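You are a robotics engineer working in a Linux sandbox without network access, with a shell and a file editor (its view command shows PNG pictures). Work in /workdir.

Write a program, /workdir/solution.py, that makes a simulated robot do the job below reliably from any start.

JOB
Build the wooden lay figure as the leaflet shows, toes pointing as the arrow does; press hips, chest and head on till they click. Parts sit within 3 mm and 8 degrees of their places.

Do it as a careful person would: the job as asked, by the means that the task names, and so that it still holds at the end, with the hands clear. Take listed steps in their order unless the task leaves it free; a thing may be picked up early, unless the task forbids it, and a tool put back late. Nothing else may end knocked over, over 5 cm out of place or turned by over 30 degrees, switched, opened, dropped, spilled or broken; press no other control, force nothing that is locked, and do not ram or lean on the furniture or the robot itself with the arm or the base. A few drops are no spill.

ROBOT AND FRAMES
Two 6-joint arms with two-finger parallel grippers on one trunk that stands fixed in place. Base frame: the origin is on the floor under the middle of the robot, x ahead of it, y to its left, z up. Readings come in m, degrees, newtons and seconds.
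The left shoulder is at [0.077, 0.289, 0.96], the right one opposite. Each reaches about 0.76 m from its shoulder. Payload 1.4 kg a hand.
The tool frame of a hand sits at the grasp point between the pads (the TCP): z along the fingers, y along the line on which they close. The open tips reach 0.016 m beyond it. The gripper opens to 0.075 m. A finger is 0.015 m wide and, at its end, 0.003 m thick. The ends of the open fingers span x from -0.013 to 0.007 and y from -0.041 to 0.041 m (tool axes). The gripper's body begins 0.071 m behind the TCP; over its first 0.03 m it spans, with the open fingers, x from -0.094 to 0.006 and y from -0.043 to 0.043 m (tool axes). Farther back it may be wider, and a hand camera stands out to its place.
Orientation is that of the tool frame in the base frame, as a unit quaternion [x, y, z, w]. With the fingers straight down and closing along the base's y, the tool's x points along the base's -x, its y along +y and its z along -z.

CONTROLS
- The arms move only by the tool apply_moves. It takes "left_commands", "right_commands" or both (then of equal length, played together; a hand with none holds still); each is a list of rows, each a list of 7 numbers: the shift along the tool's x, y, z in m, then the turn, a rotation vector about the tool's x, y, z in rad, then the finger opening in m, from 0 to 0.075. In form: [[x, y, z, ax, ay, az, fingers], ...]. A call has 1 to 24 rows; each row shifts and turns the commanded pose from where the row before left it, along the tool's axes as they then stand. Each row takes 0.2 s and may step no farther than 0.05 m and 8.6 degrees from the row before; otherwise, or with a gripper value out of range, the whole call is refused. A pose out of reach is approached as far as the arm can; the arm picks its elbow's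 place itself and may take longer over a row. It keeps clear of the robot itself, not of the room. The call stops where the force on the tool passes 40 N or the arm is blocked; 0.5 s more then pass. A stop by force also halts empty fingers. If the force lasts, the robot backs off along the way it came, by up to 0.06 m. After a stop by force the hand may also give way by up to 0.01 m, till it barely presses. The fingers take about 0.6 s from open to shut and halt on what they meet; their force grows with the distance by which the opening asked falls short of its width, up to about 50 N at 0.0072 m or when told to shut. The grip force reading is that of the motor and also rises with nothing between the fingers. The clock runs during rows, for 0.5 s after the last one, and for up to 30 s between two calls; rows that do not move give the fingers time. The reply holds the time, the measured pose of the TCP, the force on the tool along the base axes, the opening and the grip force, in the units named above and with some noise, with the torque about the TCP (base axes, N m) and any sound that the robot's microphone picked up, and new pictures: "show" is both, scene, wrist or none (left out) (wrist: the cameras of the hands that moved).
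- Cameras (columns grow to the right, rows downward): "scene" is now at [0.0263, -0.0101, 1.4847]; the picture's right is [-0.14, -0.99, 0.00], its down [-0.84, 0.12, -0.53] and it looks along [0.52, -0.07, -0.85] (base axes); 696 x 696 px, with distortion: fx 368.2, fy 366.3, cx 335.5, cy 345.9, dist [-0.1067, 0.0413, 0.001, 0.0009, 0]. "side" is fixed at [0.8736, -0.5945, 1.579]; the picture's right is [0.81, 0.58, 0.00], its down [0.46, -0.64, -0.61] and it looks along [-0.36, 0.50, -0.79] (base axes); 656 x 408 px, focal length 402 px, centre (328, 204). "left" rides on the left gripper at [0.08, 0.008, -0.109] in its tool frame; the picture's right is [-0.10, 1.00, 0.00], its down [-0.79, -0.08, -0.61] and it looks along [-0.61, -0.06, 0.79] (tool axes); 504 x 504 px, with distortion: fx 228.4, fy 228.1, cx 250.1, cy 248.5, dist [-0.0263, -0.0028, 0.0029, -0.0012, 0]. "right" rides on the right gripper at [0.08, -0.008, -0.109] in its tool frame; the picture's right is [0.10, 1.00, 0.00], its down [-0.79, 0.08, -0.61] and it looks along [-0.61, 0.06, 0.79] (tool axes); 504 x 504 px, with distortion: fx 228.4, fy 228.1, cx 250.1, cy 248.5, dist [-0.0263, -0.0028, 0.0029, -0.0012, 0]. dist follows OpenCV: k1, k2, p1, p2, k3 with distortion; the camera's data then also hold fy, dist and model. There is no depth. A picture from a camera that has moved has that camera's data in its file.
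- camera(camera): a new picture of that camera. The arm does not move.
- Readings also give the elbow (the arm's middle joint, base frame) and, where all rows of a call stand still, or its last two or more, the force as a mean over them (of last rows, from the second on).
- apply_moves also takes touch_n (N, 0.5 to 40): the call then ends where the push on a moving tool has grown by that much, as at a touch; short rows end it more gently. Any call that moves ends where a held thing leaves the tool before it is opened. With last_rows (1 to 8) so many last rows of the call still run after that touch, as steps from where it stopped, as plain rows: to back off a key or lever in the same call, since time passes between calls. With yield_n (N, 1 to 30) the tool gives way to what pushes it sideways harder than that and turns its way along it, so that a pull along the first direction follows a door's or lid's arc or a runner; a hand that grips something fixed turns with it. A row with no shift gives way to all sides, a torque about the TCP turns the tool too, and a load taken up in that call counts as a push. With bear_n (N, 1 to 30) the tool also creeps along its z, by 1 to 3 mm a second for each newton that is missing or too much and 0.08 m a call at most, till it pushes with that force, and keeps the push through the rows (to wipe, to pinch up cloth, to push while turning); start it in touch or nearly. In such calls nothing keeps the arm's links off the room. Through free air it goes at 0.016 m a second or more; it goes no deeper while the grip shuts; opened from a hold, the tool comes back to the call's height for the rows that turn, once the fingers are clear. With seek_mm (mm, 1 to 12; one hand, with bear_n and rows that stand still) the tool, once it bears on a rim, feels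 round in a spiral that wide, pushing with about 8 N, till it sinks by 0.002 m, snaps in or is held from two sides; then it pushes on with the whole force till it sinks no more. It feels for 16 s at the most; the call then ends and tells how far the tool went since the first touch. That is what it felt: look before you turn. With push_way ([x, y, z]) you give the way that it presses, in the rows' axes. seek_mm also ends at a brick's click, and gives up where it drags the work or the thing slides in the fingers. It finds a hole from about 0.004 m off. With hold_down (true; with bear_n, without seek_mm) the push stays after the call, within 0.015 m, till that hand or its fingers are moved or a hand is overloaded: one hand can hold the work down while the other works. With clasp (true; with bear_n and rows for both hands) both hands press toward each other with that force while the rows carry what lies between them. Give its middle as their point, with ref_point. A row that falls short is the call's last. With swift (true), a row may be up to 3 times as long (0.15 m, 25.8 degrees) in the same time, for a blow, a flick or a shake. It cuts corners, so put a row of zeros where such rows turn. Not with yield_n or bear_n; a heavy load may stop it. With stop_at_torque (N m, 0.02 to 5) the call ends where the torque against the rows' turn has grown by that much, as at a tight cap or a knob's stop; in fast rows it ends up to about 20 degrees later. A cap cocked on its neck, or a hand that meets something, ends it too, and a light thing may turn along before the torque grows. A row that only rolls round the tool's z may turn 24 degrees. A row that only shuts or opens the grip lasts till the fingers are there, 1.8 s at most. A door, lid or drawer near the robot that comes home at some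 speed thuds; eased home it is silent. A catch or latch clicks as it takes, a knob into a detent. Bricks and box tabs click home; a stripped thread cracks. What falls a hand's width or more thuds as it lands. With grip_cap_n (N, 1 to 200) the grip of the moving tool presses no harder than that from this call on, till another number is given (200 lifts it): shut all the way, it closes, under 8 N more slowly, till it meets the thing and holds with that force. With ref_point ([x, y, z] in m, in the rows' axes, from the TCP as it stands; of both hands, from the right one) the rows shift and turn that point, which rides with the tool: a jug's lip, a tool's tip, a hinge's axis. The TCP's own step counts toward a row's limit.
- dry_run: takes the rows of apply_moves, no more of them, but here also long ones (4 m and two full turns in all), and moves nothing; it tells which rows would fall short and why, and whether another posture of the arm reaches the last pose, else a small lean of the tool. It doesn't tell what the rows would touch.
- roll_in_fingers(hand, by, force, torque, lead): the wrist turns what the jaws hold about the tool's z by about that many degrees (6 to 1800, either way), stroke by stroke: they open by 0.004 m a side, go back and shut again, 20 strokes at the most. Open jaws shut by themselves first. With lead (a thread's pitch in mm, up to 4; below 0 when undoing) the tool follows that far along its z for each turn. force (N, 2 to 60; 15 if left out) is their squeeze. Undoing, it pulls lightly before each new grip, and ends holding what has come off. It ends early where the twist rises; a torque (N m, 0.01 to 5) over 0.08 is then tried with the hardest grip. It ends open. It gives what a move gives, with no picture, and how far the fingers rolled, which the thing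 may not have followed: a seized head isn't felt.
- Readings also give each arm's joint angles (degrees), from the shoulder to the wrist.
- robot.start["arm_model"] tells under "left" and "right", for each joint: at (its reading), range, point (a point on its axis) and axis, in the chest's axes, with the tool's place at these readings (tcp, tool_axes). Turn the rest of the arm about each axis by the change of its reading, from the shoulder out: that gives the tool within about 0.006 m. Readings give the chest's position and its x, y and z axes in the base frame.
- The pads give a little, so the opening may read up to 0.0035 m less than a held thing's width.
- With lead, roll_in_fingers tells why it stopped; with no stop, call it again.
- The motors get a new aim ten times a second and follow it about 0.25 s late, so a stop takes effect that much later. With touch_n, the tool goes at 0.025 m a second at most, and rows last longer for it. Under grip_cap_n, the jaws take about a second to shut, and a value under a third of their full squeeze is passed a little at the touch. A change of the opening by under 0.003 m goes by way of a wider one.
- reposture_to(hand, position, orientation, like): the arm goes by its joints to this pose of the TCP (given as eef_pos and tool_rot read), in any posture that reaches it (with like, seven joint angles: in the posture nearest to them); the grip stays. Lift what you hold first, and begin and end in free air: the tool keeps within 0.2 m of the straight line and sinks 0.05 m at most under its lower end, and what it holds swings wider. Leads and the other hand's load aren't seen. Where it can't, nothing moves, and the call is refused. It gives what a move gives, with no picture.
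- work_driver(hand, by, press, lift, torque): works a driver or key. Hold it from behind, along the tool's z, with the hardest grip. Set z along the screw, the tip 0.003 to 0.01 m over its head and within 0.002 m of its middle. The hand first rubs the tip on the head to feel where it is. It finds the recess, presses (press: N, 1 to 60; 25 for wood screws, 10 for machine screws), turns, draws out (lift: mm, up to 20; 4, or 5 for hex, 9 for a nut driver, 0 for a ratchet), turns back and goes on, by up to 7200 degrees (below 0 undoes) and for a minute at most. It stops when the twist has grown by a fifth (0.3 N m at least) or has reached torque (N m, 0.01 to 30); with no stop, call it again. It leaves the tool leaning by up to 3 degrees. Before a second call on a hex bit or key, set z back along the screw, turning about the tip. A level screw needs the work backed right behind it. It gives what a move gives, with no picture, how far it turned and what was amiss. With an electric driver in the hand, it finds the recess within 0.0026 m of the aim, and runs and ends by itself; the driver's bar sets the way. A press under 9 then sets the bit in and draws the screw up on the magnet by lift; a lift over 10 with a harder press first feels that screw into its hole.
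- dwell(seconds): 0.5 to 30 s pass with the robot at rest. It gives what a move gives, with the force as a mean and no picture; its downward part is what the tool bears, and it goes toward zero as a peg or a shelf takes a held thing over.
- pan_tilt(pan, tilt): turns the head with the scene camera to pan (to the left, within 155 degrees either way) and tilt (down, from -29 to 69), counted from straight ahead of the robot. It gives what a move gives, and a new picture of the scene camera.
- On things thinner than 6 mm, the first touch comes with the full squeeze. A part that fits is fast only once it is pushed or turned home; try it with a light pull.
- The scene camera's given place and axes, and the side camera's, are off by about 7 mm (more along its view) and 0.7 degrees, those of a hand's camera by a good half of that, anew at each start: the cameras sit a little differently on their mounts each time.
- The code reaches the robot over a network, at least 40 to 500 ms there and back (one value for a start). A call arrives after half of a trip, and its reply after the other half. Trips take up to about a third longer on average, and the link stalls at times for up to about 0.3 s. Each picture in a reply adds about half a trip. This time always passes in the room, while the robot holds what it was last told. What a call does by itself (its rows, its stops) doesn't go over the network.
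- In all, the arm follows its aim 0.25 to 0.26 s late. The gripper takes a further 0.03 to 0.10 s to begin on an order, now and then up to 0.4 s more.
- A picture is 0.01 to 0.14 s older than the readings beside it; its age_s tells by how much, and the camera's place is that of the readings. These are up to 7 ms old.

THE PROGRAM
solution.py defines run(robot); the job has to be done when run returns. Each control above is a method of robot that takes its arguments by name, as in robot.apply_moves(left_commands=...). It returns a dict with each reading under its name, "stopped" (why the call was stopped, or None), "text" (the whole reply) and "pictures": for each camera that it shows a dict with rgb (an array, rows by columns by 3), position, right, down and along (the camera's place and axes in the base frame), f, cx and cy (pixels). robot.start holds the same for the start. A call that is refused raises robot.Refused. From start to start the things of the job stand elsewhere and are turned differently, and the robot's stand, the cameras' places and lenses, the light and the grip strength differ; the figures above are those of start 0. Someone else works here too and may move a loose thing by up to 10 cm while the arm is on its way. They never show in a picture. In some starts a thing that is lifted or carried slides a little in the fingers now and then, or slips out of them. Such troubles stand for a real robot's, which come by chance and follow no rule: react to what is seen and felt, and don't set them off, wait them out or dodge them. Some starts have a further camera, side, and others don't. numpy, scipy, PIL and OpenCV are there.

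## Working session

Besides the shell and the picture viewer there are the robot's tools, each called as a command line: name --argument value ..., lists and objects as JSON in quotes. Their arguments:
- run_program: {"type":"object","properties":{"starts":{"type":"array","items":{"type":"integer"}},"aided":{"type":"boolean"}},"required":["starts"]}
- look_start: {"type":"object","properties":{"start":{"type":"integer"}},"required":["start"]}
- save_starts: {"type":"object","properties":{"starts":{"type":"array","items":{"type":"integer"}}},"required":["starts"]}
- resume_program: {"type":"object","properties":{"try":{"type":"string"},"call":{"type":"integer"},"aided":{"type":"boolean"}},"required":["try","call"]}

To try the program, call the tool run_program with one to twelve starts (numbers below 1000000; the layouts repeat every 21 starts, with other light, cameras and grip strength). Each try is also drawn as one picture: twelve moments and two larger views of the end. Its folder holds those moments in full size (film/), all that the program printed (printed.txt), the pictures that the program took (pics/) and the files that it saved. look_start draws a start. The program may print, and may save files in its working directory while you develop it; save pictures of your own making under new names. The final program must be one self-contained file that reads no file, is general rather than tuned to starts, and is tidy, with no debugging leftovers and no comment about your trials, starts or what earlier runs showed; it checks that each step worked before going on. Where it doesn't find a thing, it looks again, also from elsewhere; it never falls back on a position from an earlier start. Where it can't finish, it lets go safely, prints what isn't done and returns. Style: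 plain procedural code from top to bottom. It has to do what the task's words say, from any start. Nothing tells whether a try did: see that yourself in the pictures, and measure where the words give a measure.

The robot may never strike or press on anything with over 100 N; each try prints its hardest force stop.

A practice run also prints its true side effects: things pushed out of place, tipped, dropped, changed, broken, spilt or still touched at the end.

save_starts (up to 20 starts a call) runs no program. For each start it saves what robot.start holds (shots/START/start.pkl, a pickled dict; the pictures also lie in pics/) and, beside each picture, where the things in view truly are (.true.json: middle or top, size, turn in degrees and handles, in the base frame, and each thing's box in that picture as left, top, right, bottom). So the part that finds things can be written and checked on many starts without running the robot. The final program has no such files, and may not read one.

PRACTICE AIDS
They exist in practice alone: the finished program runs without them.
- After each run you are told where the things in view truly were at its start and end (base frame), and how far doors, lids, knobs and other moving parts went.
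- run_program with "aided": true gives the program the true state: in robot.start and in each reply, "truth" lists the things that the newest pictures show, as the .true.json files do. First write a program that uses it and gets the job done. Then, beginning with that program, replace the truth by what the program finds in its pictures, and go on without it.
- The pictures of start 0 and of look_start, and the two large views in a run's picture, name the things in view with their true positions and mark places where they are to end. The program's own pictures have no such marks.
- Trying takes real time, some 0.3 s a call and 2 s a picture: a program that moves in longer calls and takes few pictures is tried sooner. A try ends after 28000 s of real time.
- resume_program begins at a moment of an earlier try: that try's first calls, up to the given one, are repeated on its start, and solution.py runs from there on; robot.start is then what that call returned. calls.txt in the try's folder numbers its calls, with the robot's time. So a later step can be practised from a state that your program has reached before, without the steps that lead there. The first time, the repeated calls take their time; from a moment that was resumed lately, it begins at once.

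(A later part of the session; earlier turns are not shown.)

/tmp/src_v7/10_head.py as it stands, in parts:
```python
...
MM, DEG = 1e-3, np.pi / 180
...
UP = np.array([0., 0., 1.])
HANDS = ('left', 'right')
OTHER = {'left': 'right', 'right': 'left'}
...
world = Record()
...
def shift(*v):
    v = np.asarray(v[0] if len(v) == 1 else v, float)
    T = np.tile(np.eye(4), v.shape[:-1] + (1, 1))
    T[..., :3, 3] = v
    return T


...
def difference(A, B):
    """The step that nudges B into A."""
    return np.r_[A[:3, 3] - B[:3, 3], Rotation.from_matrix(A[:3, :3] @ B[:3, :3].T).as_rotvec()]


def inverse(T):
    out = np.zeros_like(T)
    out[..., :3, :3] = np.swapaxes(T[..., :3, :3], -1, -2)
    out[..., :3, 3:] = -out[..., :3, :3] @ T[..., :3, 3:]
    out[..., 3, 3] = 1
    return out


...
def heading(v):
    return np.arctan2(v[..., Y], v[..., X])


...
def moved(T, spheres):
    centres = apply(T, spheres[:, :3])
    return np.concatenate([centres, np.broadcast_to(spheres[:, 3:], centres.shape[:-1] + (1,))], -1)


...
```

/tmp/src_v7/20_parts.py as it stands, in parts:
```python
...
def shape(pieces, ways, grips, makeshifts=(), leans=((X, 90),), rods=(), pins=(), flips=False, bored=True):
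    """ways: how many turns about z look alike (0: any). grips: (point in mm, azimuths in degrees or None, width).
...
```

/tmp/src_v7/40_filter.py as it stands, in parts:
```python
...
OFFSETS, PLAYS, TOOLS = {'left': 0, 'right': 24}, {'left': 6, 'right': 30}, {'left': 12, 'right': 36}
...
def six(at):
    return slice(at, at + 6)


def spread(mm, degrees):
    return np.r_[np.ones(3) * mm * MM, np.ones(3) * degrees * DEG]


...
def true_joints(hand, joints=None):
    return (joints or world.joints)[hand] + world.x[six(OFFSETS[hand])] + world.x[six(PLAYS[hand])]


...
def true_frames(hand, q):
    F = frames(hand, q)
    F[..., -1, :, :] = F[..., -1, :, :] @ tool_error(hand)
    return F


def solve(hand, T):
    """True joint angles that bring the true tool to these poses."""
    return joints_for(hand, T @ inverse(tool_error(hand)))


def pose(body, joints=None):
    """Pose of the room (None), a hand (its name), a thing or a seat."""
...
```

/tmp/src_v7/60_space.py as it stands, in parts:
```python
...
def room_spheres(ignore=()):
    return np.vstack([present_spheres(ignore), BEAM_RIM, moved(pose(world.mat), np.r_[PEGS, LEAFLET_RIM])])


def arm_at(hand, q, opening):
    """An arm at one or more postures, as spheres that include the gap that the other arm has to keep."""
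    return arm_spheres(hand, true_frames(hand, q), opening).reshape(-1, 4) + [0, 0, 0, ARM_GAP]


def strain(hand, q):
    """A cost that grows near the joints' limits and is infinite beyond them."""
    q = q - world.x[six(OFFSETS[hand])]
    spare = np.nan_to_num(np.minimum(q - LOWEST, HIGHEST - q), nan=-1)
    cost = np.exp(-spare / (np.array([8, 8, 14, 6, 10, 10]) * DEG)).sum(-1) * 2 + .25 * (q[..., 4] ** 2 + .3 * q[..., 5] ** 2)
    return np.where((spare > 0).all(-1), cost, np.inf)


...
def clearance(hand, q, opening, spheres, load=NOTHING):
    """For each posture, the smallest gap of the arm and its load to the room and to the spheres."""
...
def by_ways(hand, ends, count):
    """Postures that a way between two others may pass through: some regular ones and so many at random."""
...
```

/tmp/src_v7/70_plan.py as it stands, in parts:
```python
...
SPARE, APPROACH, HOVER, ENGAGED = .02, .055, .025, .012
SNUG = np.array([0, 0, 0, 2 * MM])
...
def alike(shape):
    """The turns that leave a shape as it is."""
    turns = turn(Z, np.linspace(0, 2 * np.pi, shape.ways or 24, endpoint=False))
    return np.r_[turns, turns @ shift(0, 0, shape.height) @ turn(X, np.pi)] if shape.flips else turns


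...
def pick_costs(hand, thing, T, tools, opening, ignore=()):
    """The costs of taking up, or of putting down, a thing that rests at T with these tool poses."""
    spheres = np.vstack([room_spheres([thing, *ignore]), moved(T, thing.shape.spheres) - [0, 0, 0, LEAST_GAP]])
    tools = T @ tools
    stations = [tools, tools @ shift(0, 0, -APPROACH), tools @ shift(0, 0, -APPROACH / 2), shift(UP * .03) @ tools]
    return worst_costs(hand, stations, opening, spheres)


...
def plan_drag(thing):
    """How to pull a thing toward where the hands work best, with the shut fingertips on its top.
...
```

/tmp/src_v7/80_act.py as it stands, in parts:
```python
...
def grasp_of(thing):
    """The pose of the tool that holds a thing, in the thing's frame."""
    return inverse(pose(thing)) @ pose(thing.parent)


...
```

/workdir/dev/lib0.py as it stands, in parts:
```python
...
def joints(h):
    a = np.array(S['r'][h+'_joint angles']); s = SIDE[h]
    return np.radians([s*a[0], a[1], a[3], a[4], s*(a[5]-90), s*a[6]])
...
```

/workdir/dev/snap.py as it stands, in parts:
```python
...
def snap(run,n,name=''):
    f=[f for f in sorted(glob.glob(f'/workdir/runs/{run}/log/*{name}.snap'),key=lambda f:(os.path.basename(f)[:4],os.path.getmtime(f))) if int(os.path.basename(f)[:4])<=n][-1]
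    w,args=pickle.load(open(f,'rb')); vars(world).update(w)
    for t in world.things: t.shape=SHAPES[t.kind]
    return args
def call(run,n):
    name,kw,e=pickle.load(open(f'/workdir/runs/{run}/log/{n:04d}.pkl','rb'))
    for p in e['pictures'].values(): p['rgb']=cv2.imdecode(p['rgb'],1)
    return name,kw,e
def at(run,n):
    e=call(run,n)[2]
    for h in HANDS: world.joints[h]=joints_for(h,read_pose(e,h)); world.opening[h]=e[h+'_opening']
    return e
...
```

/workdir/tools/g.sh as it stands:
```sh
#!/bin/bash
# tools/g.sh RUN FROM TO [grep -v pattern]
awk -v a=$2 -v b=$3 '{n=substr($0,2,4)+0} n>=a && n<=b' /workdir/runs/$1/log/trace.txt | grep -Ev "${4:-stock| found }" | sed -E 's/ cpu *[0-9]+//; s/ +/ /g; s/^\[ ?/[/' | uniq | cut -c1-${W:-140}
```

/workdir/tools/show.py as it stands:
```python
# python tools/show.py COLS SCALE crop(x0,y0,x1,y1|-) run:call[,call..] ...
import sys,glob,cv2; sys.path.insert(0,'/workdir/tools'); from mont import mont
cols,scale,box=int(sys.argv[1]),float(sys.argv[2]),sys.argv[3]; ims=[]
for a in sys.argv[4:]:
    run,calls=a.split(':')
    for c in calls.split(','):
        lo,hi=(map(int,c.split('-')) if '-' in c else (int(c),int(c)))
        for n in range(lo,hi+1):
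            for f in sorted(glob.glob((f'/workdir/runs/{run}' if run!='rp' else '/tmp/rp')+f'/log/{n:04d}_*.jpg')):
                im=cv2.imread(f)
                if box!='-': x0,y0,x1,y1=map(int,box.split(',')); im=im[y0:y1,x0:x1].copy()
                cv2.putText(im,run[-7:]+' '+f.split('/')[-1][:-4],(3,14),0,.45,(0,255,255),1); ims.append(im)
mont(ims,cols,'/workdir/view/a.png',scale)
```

View /workdir/runs/028_start19/film.png

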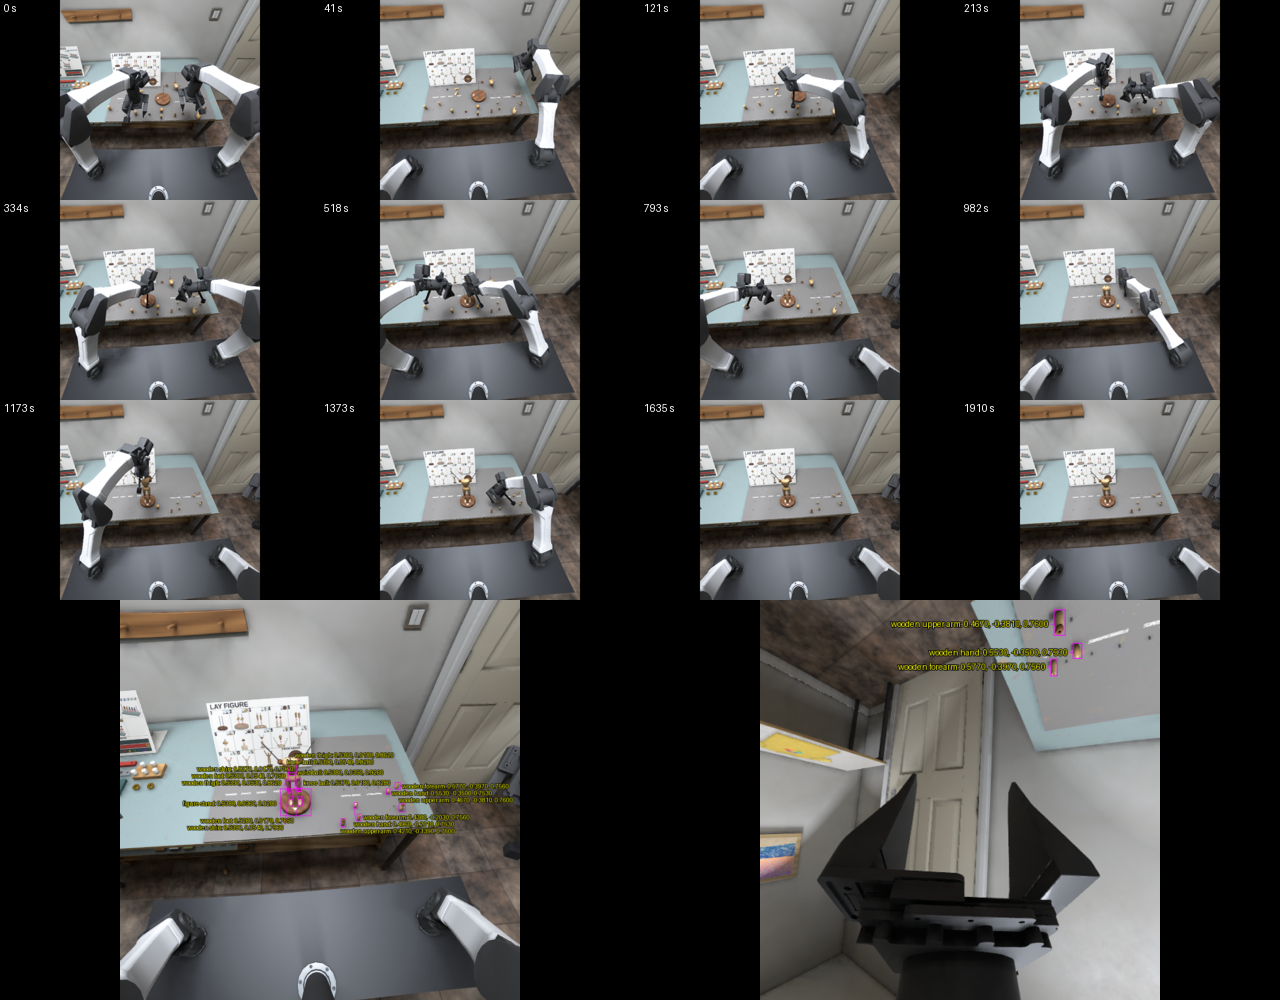

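```bash
cd /tmp/rp; cat > h.py <<'E'
import sys; sys.path.insert(0,'/workdir/dev')
from snap import *
run,n=sys.argv[1],int(sys.argv[2])
thing,rest=snap(run,n,'put_down')
hand, turns, opening = thing.parent, alike(thing.shape), thing.width + SPARE
c=pick_costs(hand, thing, rest, turns @ grasp_of(thing), opening)
goal = rest @ turns[c.argmin()]
q=solve(hand, shift(UP * .03) @ goal @ grasp_of(thing))
load = moved(inverse(pose(hand)) @ pose(thing), thing.shape.spheres)
spheres = np.vstack([room_spheres([thing]), arm_at(OTHER[hand], true_joints(OTHER[hand]), .075)])
ends=np.array([true_joints(hand),q]); op=world.opening[hand]
v=by_ways(hand,ends,0); g=clearance(hand,v,op,spheres,load)
for a,b in zip(v,g):
    e=[clearance(hand,np.linspace(a,x,30),op,spheres,load).min() for x in ends]
    if max(e)>0: print(np.round(a/DEG),np.round(true_frames(hand,a)[-1,:3,3],2),round(b,3),np.round(e,3).tolist())
E
OMP_NUM_THREADS=1 python h.py 028_start12 701 | cut -c1-120
```

```text
[17. 53. 76.  5. 20. 19.] [ 0.64 -0.16  0.82] 0.05 [0.019, -0.05]
[58. 45. 88.  3. 20. 19.] [0.4  0.15 0.83] 0.05 [-0.051, 0.03]
[ 16.  46. 100. -12.  19.  18.] [ 0.59 -0.19  0.78] 0.019 [0.019, -0.055]
[ 57.  40. 109. -14.  19.  18.] [0.37 0.1  0.79] 0.029 [-0.055, 0.029]
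[ 19.  34. 111. -10.  21.  20.] [ 0.54 -0.18  0.82] 0.031 [0.019, -0.055]
[ 60.  27. 119. -10.  21.  21.] [0.33 0.08 0.83] 0.022 [-0.058, 0.022]
[15. 62. 56. 16. 19. 17.] [ 0.69 -0.17  0.83] 0.05 [0.019, -0.046]
[56. 52. 72. 11. 19. 18.] [0.43 0.18 0.84] 0.05 [-0.052, 0.03]
[17. 48. 73. 14. 20. 19.] [ 0.64 -0.16  0.87] 0.05 [0.019, -0.054]
[58. 40. 84. 11. 20. 19.] [0.4  0.15 0.88] 0.035 [-0.049, 0.03]
[16. 40. 98. -4. 19. 18.] [ 0.59 -0.19  0.83] 0.05 [0.019, -0.058]
[ 57.  32. 107.  -5.  19.  18.] [0.37 0.1  0.84] 0.022 [-0.057, 0.022]
[ 19.  28. 107.  -0.  21.  20.] [ 0.54 -0.18  0.87] 0.031 [0.019, -0.054]
[ 60.  20. 115.   0.  21.  21.] [0.33 0.08 0.88] 0.017 [-0.046, 0.017]
[15. 59. 46. 29. 19. 17.] [ 0.69 -0.17  0.9 ] 0.05 [0.019, -0.048]
[56. 48. 63. 23. 19. 18.] [0.43 0.18 0.91] 0.037 [-0.047, 0.03]
[17. 45. 62. 27. 20. 19.] [ 0.64 -0.16  0.94] 0.05 [0.019, -0.046]
[58. 36. 74. 25. 20. 19.] [0.4  0.15 0.95] 0.035 [-0.046, 0.03]
[16. 33. 92.  9. 19. 18.] [ 0.59 -0.19  0.9 ] 0.036 [0.019, -0.052]
[ 57.  25. 100.   9.  19.  18.] [0.37 0.1  0.91] 0.006 [-0.051, 0.006]
[19. 22. 99. 14. 21. 20.] [ 0.54 -0.18  0.94] 0.031 [0.019, -0.056]
[ 60.  14. 105.  16.  21.  21.] [0.33 0.08 0.95] 0.046 [-0.048, 0.015]
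[56. 49. 43. 43. 19. 18.] [0.43 0.18 0.99] 0.035 [-0.048, 0.03]
[17. 49. 37. 49. 20. 19.] [ 0.64 -0.16  1.02] 0.05 [0.019, -0.047]
[58. 38. 53. 44. 20. 19.] [0.4  0.15 1.03] 0.035 [-0.044, 0.03]
[16. 29. 79. 26. 19. 18.] [ 0.59 -0.19  0.98] 0.05 [0.019, -0.047]
[57. 21. 87. 26. 19. 18.] [0.37 0.1  0.99] 0.026 [-0.043, 0.007]
[19. 19. 84. 32. 21. 20.] [ 0.54 -0.18  1.02] 0.041 [0.019, -0.041]
[60. 12. 90. 34. 21. 21.] [0.33 0.08 1.03] 0.042 [-0.038, 0.02]
[-61. -34. 150.  19.  -1.  -0.] [ 0.19 -0.53  0.93] 0.013 [0.013, -0.049]
[-61. -34. 124.  44.  -1.  -0.] [ 0.19 -0.53  1.04] 0.05 [0.019, -0.053]
[-61. -23.  89.  68.  -1.  -0.] [ 0.19 -0.53  1.16] 0.05 [0.019, -0.047]
[-60.  -3. 129.   8.  -1.  -0.] [ 0.25 -0.63  0.93] 0.05 [0.019, -0.048]
[-60.  -7. 107.  34.  -1.  -0.] [ 0.25 -0.63  1.04] 0.05 [0.019, -0.054]
[-60.   1.  71.  62.  -1.  -0.] [ 0.25 -0.63  1.16] 0.05 [0.019, -0.047]
[-41. -34. 150.  19.  -1.  -0.] [ 0.26 -0.47  0.93] 0.013 [0.013, -0.051]
[-41. -34. 124.  44.  -1.  -0.] [ 0.26 -0.47  1.04] 0.05 [0.019, -0.047]
[-41. -23.  89.  68.  -1.  -0.] [ 0.26 -0.47  1.16] 0.05 [0.019, -0.042]
[-40.  -3. 129.   8.  -1.  -0.] [ 0.35 -0.54  0.93] 0.045 [0.019, -0.049]
[-40.  -7. 107.  34.  -1.  -0.] [ 0.35 -0.54  1.04] 0.05 [0.019, -0.054]
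[-40.   1.  71.  62.  -1.  -0.] [ 0.35 -0.54  1.16] 0.05 [0.019, -0.045]
[-21. -34. 150.  19.  -1.  -0.] [ 0.3  -0.39  0.93] 0.013 [0.013, -0.049]
[-21. -34. 124.  44.  -1.  -0.] [ 0.3  -0.39  1.04] 0.05 [0.019, -0.043]
[-21. -23.  89.  68.  -1.  -0.] [ 0.3  -0.39  1.16] 0.05 [0.019, -0.04]
[-20.  -3. 129.   8.  -1.  -0.] [ 0.42 -0.43  0.93] 0.05 [0.019, -0.048]
[-20.  -7. 107.  34.  -1.  -0.] [ 0.42 -0.43  1.04] 0.05 [0.019, -0.049]
[-20.   1.  71.  62.  -1.  -0.] [ 0.42 -0.43  1.16] 0.05 [0.019, -0.041]
[ -1. -34. 150.  19.  -1.  -0.] [ 0.32 -0.3   0.93] 0.013 [0.013, -0.043]
[ -1. -34. 124.  44.  -1.  -0.] [ 0.32 -0.3   1.04] 0.05 [0.019, -0.033]
[ -1. -23.  89.  68.  -1.  -0.] [ 0.32 -0.3   1.16] 0.05 [0.019, -0.035]
[ -0.  -3. 129.   8.  -1.  -0.] [ 0.44 -0.3   0.93] 0.05 [0.019, -0.047]
[ -0.  -7. 107.  34.  -1.  -0.] [ 0.44 -0.3   1.04] 0.05 [0.019, -0.042]
[-0.  1. 71. 62. -1. -0.] [ 0.44 -0.3   1.16] 0.025 [0.019, -0.042]
[ 19. -34. 150.  19.  -1.  -0.] [ 0.3  -0.21  0.93] 0.013 [0.013, -0.032]
[ 19. -34. 124.  44.  -1.  -0.] [ 0.3  -0.21  1.04] 0.05 [0.019, -0.031]
[ 19. -23.  89.  68.  -1.  -0.] [ 0.3  -0.21  1.16] 0.05 [0.019, -0.027]
[ 20.  -3. 129.   8.  -1.  -0.] [ 0.42 -0.17  0.93] 0.022 [0.019, -0.035]
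[ 20.  -7. 107.  34.  -1.  -0.] [ 0.42 -0.17  1.04] 0.048 [0.019, -0.03]
[20.  1. 71. 62. -1. -0.] [ 0.42 -0.17  1.16] 0.05 [0.019, -0.035]
[ 39. -23.  89.  68.  -1.  -0.] [ 0.26 -0.13  1.16] 0.05 [0.004, -0.02]
[ 59. -34. 150.  19.  -1.  -0.] [ 0.19 -0.07  0.93] 0.013 [-0.04, 0.013]
[ 59. -34. 124.  44.  -1.  -0.] [ 0.19 -0.07  1.04] 0.037 [-0.016, 0.026]
[ 59. -23.  89.  68.  -1.  -0.] [ 0.19 -0.07  1.16] 0.037 [-0.014, 0.03]
[ 60.  -3. 129.   8.  -1.  -0.] [0.25 0.03 0.93] 0.029 [-0.047, 0.026]
[ 60.  -7. 107.  34.  -1.  -0.] [0.25 0.03 1.04] 0.043 [-0.029, 0.03]
[60.  1. 71. 62. -1. -0.] [0.25 0.03 1.16] 0.045 [-0.019, 0.03]
[-35. -31. 108.  58.  -0.  -0.] [ 0.27 -0.44  1.1 ] 0.05 [0.019, -0.039]
```

```bash
cd /tmp/rp; cat > i.py <<'E'
import sys; sys.path.insert(0,'/workdir/dev')
from snap import *
run,n=sys.argv[1],int(sys.argv[2])
_,move=snap(run,n-3,'pick')
thing,step=snap(run,n,'thread'); hand=thing.parent
print(difference(grasp_of(thing),move.hold)/spread(1,1), move.cost)
spheres=room_spheres([thing])-SNUG
for name,g in (('plan',move.hold),('real',grasp_of(thing))):
    tools=alike(thing.shape)@g; out=[]
    for z in (step.length+HOVER,0):
        q=solve(hand,pose(step)@shift(0,0,z)@tools); out.append((q,strain(hand,q),clearance(hand,np.nan_to_num(q),thing.width+SPARE/2,spheres)))
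    k=np.argmin([np.nan_to_num(np.maximum(abs(out[0][0][i,3]),abs(out[1][0][i,3]))+abs(out[0][0][i,4])+abs(out[0][0][i,5])/3,nan=9) for i in range(len(tools))])
    for q,s,c in out: print(name,(q[k]-world.x[six(OFFSETS[hand])])/DEG,s[k],c[k])
E
export OMP_NUM_THREADS=1; python i.py 028_start18 892; python i.py 028_start19 478; cd /workdir; W=130 tools/g.sh 028_start16 60 300 "stock| found |miss|lower| aim" | head -70
```

```text
[-0.55 -0.27 -1.17  1.73  0.59 -1.18] 3.5664342324199403
plan [  0.95  37.97  51.41  86.31  57.97 -90.09] 2.3584538576420657 0.03199549037245632
plan [ -1.31  35.06  63.51  73.65  57.93 -94.23] 1.004058911018428 0.011999999999999924
real [  0.87  41.81  45.56  92.09  58.5  -86.78] inf 0.030525641614467802
real [ -1.36  38.28  58.84  78.84  58.6  -90.92] 1.2333661878185231 0.011621772415637027
[ 1.15 -1.1   0.89  0.74  3.   -0.05] 3.4426219583979227
plan [-27.89  41.67  34.32  63.7    4.7    0.13] 0.6617895687936117 0.0263781917043285
plan [-27.87  35.99  52.82  50.88   4.71   0.15] 0.17320787011147115 0.015629265349136723
real [-22.66    nan    nan    nan  32.52 116.23] inf 0.05
real [-22.64    nan    nan    nan  32.51 116.24] inf 0.05
[61 150s] fit l stand 70/0.86
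[61 150s] pick foot@[0.373, 0.093, 0.739] lean0 left cost 9.1 tilt 0 REST
[63 164s] fit l foot 46/0.93
[66 171s] fit l foot 53/0.94
[71 180s] fit l foot 34/1.00 open 16.3
[71 180s] put_down foot@[0.37, 0.094, 0.764] lean4 
[73 186s] fit l foot 34/0.97 open 16.3
[78 197s] fit l foot 46/1.00
[78 197s] pick foot@[0.343, 0.287, 0.739] lean0 right cost 4.3 tilt 49
[82 212s] fit r foot 31/1.00
[85 219s] fit r foot 36/0.56
[93 234s] fit r foot 28/0.79 open 16.3
[93 234s] thread foot@[0.341, 0.281, 0.756] lean4 foot seat [0.417, -0.01, 0.759]
[96 244s] fit l+r foot 43/0.95 stand 95/0.97 open 16.3
[99 251s] fit l+r foot 43/0.98 stand 98/0.98 open 16.3
[105 262s] fit l+r foot 43/0.93 stand 103/0.95 open 16.3
[105 262s] mouth [-0. -0.17 -7.11]
[105 262s] seat foot@[0.416, -0.009, 0.895] lean1 foot seat [0.416, -0.009, 0.759] 
[112 282s] fit l+r foot 58/0.88 stand 117/0.98
[112 282s] seated foot [ 0.18 -12.58]
[112 282s] inspect foot seat [0.416, -0.009, 0.759]
[118 305s] fit l+r foot 70/0.99 stand 120/0.91
[118 305s] seated foot [ 0.16 -13.18]
[118 305s] mend foot seat [0.417, -0.009, 0.759]
[122 322s] fit l foot 0/0.00 stand 47/1.00
[125 329s] fit l foot 0/0.00 stand 35/0.97
[132 344s] seat foot@[0.416, -0.008, 0.76] lean0 foot seat [0.416, -0.009, 0.759] 
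[135 349s] fit l+r foot 25/1.00 stand 37/0.95
[135 349s] seated foot [0.43 6. ]
[135 349s] inspect foot seat [0.419, -0.005, 0.759]
[140 368s] fit l+r foot 43/0.98 stand 121/0.94
[140 368s] seated foot [-1.86 8.04]
[140 368s] mend foot seat [0.419, -0.005, 0.759]
[140 368s] SETBACK the mounted foot cannot be gripped
[140 368s] CAUGHT the mounted foot cannot be gripped
[140 368s] recover
[146 384s] inspect foot seat [0.419, -0.005, 0.759]
[150 398s] fit l+r foot 44/1.00 stand 121/0.96
[150 398s] seated foot [-2.42 7.51]
[150 398s] make_room foot@[0.195, 0.11, 0.74] lean0
[150 398s] drag foot@[0.195, 0.11, 0.74] lean0
[154 414s] fit r foot 20/1.00
[186 496s] make_room foot@[0.196, 0.115, 0.739] lean0
[186 496s] pick thigh@[0.226, 0.073, 0.74] lean0 left cost 5.6 tilt 15 REST
[189 510s] fit l thigh 34/1.00
[192 517s] fit l thigh 46/1.00
[197 527s] fit l thigh 33/1.00 open 20.8
[197 527s] put_down thigh@[0.225, 0.077, 0.765] lean1 
[199 531s] fit l thigh 30/1.00 open 19.6
[204 542s] fit l thigh 36/1.00
[204 542s] make_room foot@[0.195, 0.112, 0.739] lean0
[204 542s] drag foot@[0.195, 0.112, 0.739] lean0
[207 551s] fit l foot 54/0.89
[223 598s] make_room foot@[0.191, 0.108, 0.739] lean0
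[223 598s] drag foot@[0.191, 0.108, 0.739] lean0
[227 614s] fit l foot 54/0.93
[247 669s] SETBACK the left arm did not arrive
[247 669s] CAUGHT the left arm did not arrive
[247 669s] recover
[266 721s] make_room foot@[0.192, 0.11, 0.739] lean0
[266 721s] drag foot@[0.192, 0.11, 0.739] lean0
[269 734s] fit l foot 53/0.94
[289 788s] SETBACK the left arm did not arrive
[289 788s] CAUGHT the left arm did not arrive
[289 788s] recover
[298 810s] SETBACK the left arm did not arrive
[298 810s] CAUGHT the left arm did not arrive
[298 810s] recover
```

```bash
cd /tmp/rp; cat > j.py <<'E'
import sys; sys.path.insert(0,'/workdir/dev')
from snap import *
run='028_start16'
for n,a,b in ((150,151,162),(204,205,214),(223,240,248)):
    thing,=snap(run,n,'drag'); hand,tool,pull=plan_drag(thing); T=pose(thing)@tool; print(hand,T[:3],pull,solve(hand,T)/DEG, pose(thing)[:3,3],heading(pose(thing)[:2,0])/DEG)
    for k in range(a,b):
        e=at(run,k); kw=call(run,k)[1]
        for h in HANDS:
            if h+'_commands' in kw: print(k,h,len(kw[h+'_commands']),(pose(h)-T)[:3,3]*1e3,np.round(world.joints[h]/DEG),e[h+'_contact_force'],e['stopped'],[l for l in e['text'].split('\n') if ':' not in l[:45]][:2])
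E
OMP_NUM_THREADS=1 python j.py | cut -c1-260; cd /workdir; python tools/show.py 3 1 - 028_start16:154,207,227
```

```text
right [[-0.05 -0.92 -0.4   0.2 ]
 [-0.97 -0.05  0.23  0.11]
 [-0.23  0.4  -0.89  0.77]] [0.04 0.02 0.  ] [ 61.92  54.01  75.29  49.88 -27.33 -27.89] [0.2  0.11 0.74] 153.0183610645438
151 left 21 [ 66.73 334.26 333.02] [ 34. -31. 108.  56.   0.  -1.] [1.0, -0.2, -2.3] None ["left joints allow a turn about the tool's z of: [130.0, -120.0]"]
152 right 14 [ 3.61  0.71 23.75] [ 60.  52.  73.  56. -29. -28.] [-1.1, -2.1, 1.0] None ["right joints allow a turn about the tool's z of: [150.0, -90.0]"]
153 right 1 [ 3.62  0.61 23.95] [ 60.  52.  73.  56. -29. -28.] [-0.1, -0.5, 0.1] None ["right joints allow a turn about the tool's z of: [150.0, -90.0]"]
154 right 1 [ 3.51  0.6  23.95] [ 60.  52.  73.  56. -29. -28.] [-1.0, 0.2, 0.2] None ["right joints allow a turn about the tool's z of: [150.0, -90.0]"]
155 right 9 [-0.69  1.   13.32] [ 61.  54.  73.  55. -29. -28.] [-0.8, -0.9, 0.1] None ["right joints allow a turn about the tool's z of: [150.0, -80.0]"]
156 right 8 [-2.51  0.84  6.52] [ 61.  54.  74.  53. -29. -27.] [0.9, 0.5, 0.6] None ["right joints allow a turn about the tool's z of: [150.0, -60.0]"]
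157 right 10 [-3.02 -0.59 -2.15] [ 61.  55.  74.  53. -29. -27.] [-0.5, -0.5, -0.4] None ["right joints allow a turn about the tool's z of: [150.0, -50.0]"]
158 right 20 [30.6  20.33 -3.81] [ 58.  64.  56.  63. -29. -30.] [-1.5, -2.0, 0.2] None ["right joints allow a turn about the tool's z of: [150.0, -90.0]"]
159 right 12 [30.96 19.69 13.95] [ 58.  63.  54.  66. -29. -30.] [1.6, 1.6, 0.2] None ["right joints allow a turn about the tool's z of: [150.0, -90.0]"]
160 right 23 [  77.62 -553.56  325.87] [-35. -30. 107.  61.  -1.   2.] [-2.6, -0.3, -2.7] None ["right joints allow a turn about the tool's z of: [120.0, -130.0]"]
161 left 1 [ 66.73 334.36 333.91] [ 34. -31. 108.  56.   0.  -1.] [-0.2, 0.2, 0.0] None ["left joints allow a turn about the tool's z of: [130.0, -120.0]", "right joints allow a turn about the tool's z of: [120.0, -130.0]"]
161 right 1 [  77.3  -554.1   325.73] [-35. -30. 106.  61.  -1.   2.] [-0.2, 0.5, 0.2] None ["left joints allow a turn about the tool's z of: [130.0, -120.0]", "right joints allow a turn about the tool's z of: [120.0, -130.0]"]
left [[-0.05  0.92 -0.4   0.2 ]
 [ 0.97 -0.05 -0.23  0.11]
 [-0.23 -0.4  -0.89  0.77]] [0.04 0.02 0.  ] [-42.69  26.82 128.19  34.1   26.06  49.49] [0.19 0.11 0.74] 152.5275711465299
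205 left 15 [ 2.34 -0.62 22.93] [-43.  22. 128.  37.  25.  49.] [0.2, 1.1, 1.4] None ["left joints allow a turn about the tool's z of: [30.0, -180.0]"]
206 left 1 [ 2.15 -0.81 22.62] [-43.  22. 128.  37.  25.  49.] [1.1, 0.9, 0.1] None ["left joints allow a turn about the tool's z of: [30.0, -180.0]"]
207 left 1 [ 2.15 -0.81 22.62] [-43.  22. 128.  37.  25.  49.] [-0.1, 0.9, 0.7] None ["left joints allow a turn about the tool's z of: [30.0, -180.0]"]
208 left 9 [-2.33 -6.72 12.32] [-44.  24. 129.  34.  27.  48.] [0.5, -0.4, 0.4] None ["left joints allow a turn about the tool's z of: [20.0, -180.0]"]
209 left 7 [-2.42 -5.04  7.69] [-44.  26. 128.  34.  27.  49.] [-1.7, 0.0, 2.3] None ["left joints allow a turn about the tool's z of: [20.0, -180.0]"]
210 left 9 [-1.61 -5.64  3.42] [-44.  26. 129.  33.  27.  48.] [-0.2, -0.1, 1.2] None ["left joints allow a turn about the tool's z of: [20.0, -180.0]"]
211 left 21 [34.44 11.42  0.61] [-37.  30. 124.  37.  25.  56.] [-1.6, 0.3, 0.5] None ["left joints allow a turn about the tool's z of: [60.0, -190.0]"]
212 left 12 [33.25 13.64 19.35] [-37.  27. 123.  42.  25.  57.] [-0.2, -0.1, -0.8] None ["left joints allow a turn about the tool's z of: [60.0, -180.0]"]
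213 left 19 [ 69.04 333.55 335.55] [ 34. -31. 108.  56.   1.  -1.] [1.0, -1.3, -0.5] None ["left joints allow a turn about the tool's z of: [130.0, -120.0]"]
left [[-0.06  0.9  -0.43  0.2 ]
 [ 0.97 -0.06 -0.25  0.11]
 [-0.25 -0.43 -0.87  0.77]] [0.04 0.02 0.  ] [-42.33  27.99 127.3   34.98  28.39  50.35] [0.19 0.11 0.74] 152.40192334266882
240 left 1 [ 24.63 154.42 153.79] [-16. -28. 138.  57. -12. -50.] [0.0, -0.3, 0.4] None ["left joints allow a turn about the tool's z of: [170.0, -70.0]"]
241 left 16 [ 86.14 207.66  95.66] [  3. -10. 141.  35.  10.  38.] [0.0, -0.9, 1.9] None ["left joints allow a turn about the tool's z of: [80.0, -170.0]"]
242 left 1 [ 86.04 207.57  95.66] [  3. -10. 141.  35.   9.  37.] [-0.6, -0.3, 0.4] None ["left joints allow a turn about the tool's z of: [80.0, -170.0]"]
243 left 7 [129.89 -15.07 121.27] [-36.  29.  89.  64.   1. -17.] [-4.7, 3.8, -0.4] None ["left joints allow a turn about the tool's z of: [140.0, -100.0]"]
244 left 1 [130.1  -15.57 121.36] [-36.  29.  89.  64.   1. -17.] [-1.4, 1.5, 0.5] None ["left joints allow a turn about the tool's z of: [140.0, -100.0]"]
245 left 9 [276.36  45.32  79.7 ] [-19.  28. 101.  25.   7.  16.] [-1.5, 0.8, 1.2] None ["left joints allow a turn about the tool's z of: [100.0, -140.0]"]
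246 left 1 [276.86  45.52  79.9 ] [-19.  28. 101.  25.   7.  16.] [-0.7, 0.4, -0.6] None ["left joints allow a turn about the tool's z of: [100.0, -140.0]"]
247 left 6 [ 343.37 -133.36  147.7 ] [-33.  50.  51.  42.   9.  14.] [-7.9, 5.3, -2.3] None ["left joints allow a turn about the tool's z of: [100.0, -130.0]"]
```

View /workdir/view/a.png

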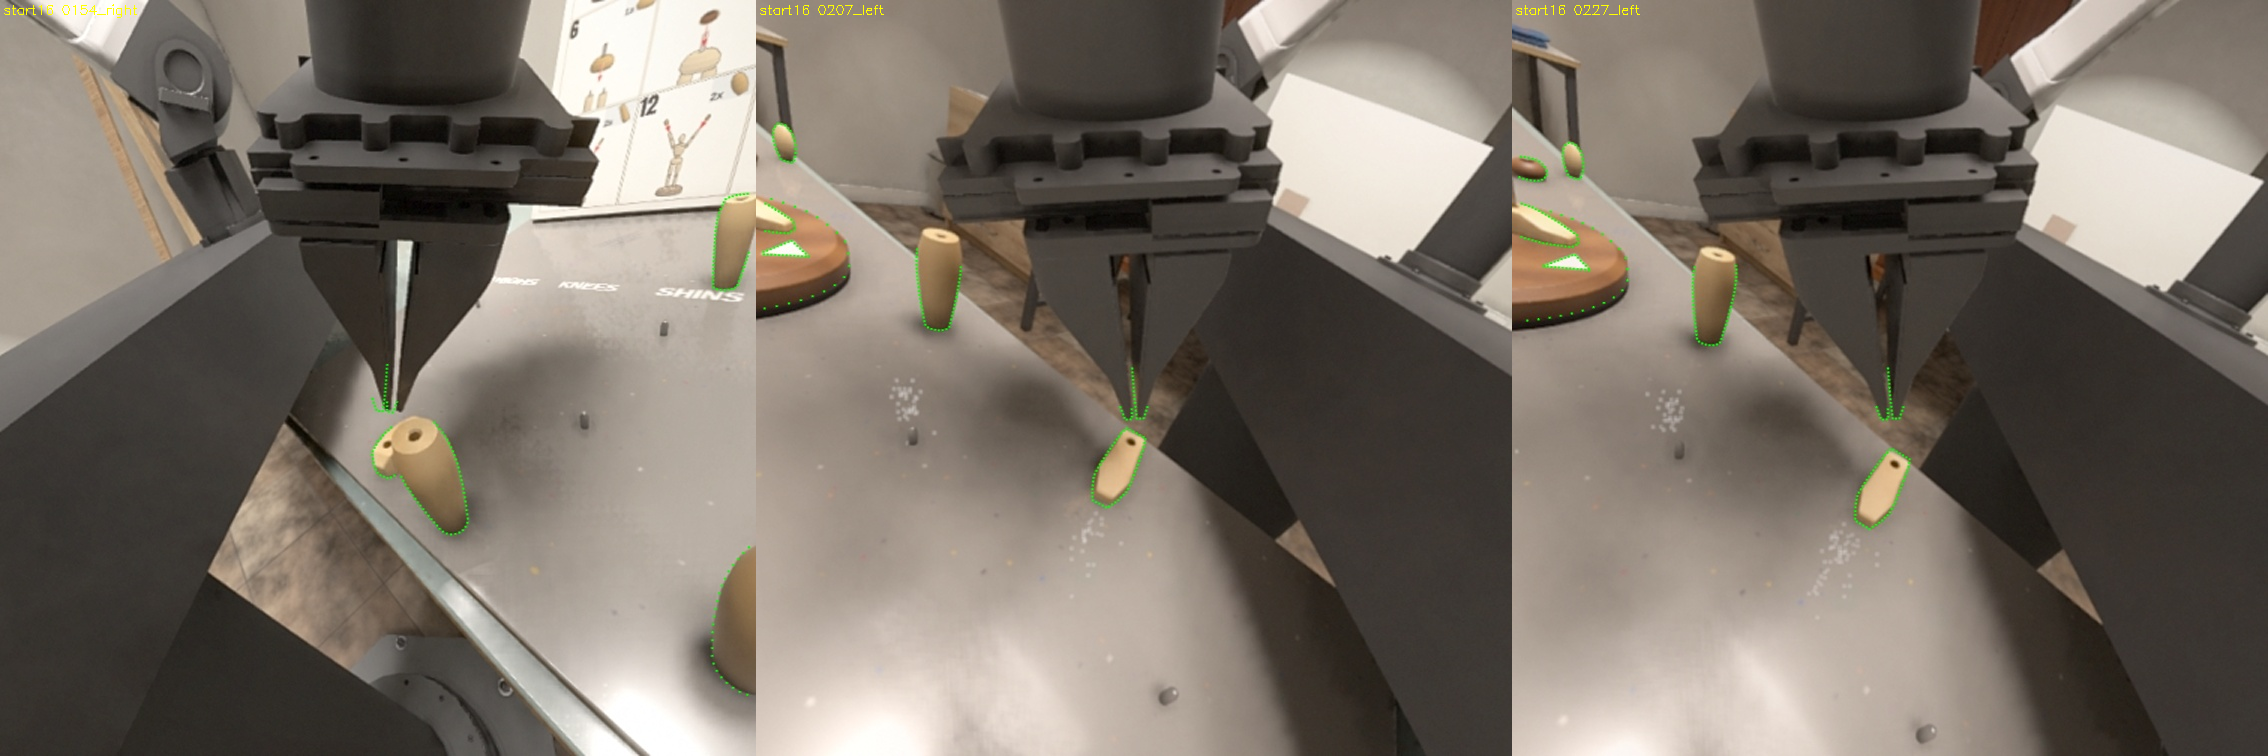

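```bash
cd /workdir; for d in runs/028_* runs/026_*; do echo -n "$(basename $d): "; grep -E "seated (foot|hand)| mend (foot|hand)" $d/log/trace.txt | sed -E 's/.*seated (.).*\[ *(-?[0-9.]+) +(-?[0-9.]+) *\]/\1\3/; s/.*mend.*/MEND/' | tr '\n' ' '; echo; done; cat dev/ks.py
```

```text
028_start10: f-21.81 f-22.97 MEND f-2.05 f0.81 h-0.24 h2.05 h2.04 h5.52 f0.22 f-0.98 
028_start11: f1.86 f-4.06 f-3.61 h-1.41 h0.08 h-0.51 h-4.83 f-3.61 f2.69 
028_start12: f-3.39 f17.81 MEND f1.68 h-0.19 h0.05 
028_start13: f-2.99 f0.51 h0.41 h-0.77 h-1.01 h2.48 f-2.67 f1.24 
028_start14: f-0.7 f0.05 h-0.4 h32.59 MEND h-0.44 
028_start16: f-12.58 f-13.18 MEND f6. f8.04 MEND f7.51 
028_start17: f0.23 f-2.51 
028_start18: f1.5 f-3.19 h1.89 h2. 
028_start19: f2.59 f0.42 
028_start8: f0.5 f0.72 
026_start0: f2.64 f0.8 h0.74 h2.46 
026_start1: f31.84 MEND f-0.19 f-2.34 
026_start2: f0.25 f1.88 h-1.79 h-0.52 h-0.85 h-1.08 f1.97 f3.49 
026_start3: f-0.13 f-8.18 f-9.71 MEND f-1.55 h-0.55 h-3.3 h-1.25 h0.47 f0.98 f-2.72 
026_start4: f-0.86 f-1.78 h-3.19 h-21.09 MEND h1.05 
026_start5: f5.2 f5.48 MEND f-0.81 f3.41 h2.52 h4.22 MEND h-4.06 h-8.44 MEND h-3.44 h-7.35 
026_start6: f1.59 f1.3 h0.04 h-0.01 h0.05 h1.21 f1.83 f0.98 
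026_start7: f1.77 f1.16 h2.53 h12.03 MEND h-1.07 h2.68 h-0.1 h-3.6 f5.37 MEND f3.62 f1.73 
026_start9: f-4.68 f-6.25 MEND f-0.98 f16.71 f-9.54 h-2.53 h-8.23 MEND 
# kinematic dry run of the whole job on surveyed layouts
import sys,time; sys.path.insert(0,'/workdir/dev')
from r2 import *
F=full; F._D.save=False; S=Record(width=0,t=0,log=[],on=None)
def send(rows,**o):
    S.t+=.8+.2*len(next(iter(rows.values())))
    for h in rows:
        q=joints_for(h,world.sent[h]); assert np.isfinite(q).all(); world.joints[h]=q+USUAL_SAG; world.opening[h]=world.grip[h] or S.width
    return world.reply
def look(*c): S.t+=1.2; return []
F.send=send; F.look=look; F.refit=lambda *a:[]; F.support=lambda *a:(99,1); F.take_command=lambda h:None; F.take_stock=lambda thorough:F.go_home(*HANDS)
_c=F.command; F.command=lambda h,q,push=None:_c(h,q,np.zeros(3))
_g=F.glide
def glide(h,t,learn=0.,push=None,pace=1.):
    if push is not None and norm(push)>5 and open_joints()>0: world.sounds.append('snap')
    return _g(h,t,learn,push,pace)
F.glide=glide
_gr=F.grip
def grip(t,m,*d): S.width=m.width; return _gr(t,m,*d)
F.grip=grip
def trace(*a):
    if a[0]=='pick': x=a[2].split(); S.log.append(f"{a[1].split('@')[0][:4]}:{x[0][0]}{float(x[2]):.0f}"+'R'*('REST' in a[2]))
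    elif a[0]=='drag': S.log.append('DRAG'+a[1][:22])
    elif a[0]=='press with': S.log.append(f'P{a[1][0]}{a[2][2]:.0f}')
    elif a[0]=='stand to': S.log.append(str(a[1][:2]))
    elif a[0]=='CAUGHT':
        S.log.append(f'!!{a[1]}')
        if len([x for x in S.log if x[:2]=='!!'])>=int(os.environ.get('E',2)): raise SystemExit
    elif a[0]=='SETBACK' and 'v' in sys.argv: S.log.append(f'!{a[1]}')
    if 'v' in sys.argv: print(*a)
F.trace=trace; F.print=lambda *a:None
def start(run):
    load(run); world.stand=world.things[0]; world.steps=leaflet_steps(); world.sounds=[]; world.pops=0; world.surveyed=True; world.reviewed=False
    for t in world.things: t.step=None; t.doubted=False; t.failures=[]; t.removals=0
    world.robot=Fake; world.reply={'left_contact_force':0,'right_contact_force':0}; world.grip={h:WIDEST for h in HANDS}; world.push={h:np.zeros(3) for h in HANDS}
    world.joints={h:HOME[h].copy() for h in HANDS}; world.aim=dict(world.joints); world.sent={h:frames(h,HOME[h])[-1] for h in HANDS}; world.opening=dict(world.grip); S.log=[]; S.t=0
if __name__=='__main__':
    for s in [a for a in sys.argv[1:] if a!='v']:
        run=[r for r in RUNS if r.endswith('start'+s)][0]; start(run); t0=time.time()
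        try: F.work()
        except SystemExit: pickle.dump({k:v for k,v in vars(world).items() if k not in('robot','reply')},open(f'/tmp/ks_{s}.pkl','wb'))
        print(s,f'cpu {time.time()-t0:.0f} sim {S.t:.0f}',sum(st.thing is not None for st in world.steps),' '.join(S.log),flush=True)
```

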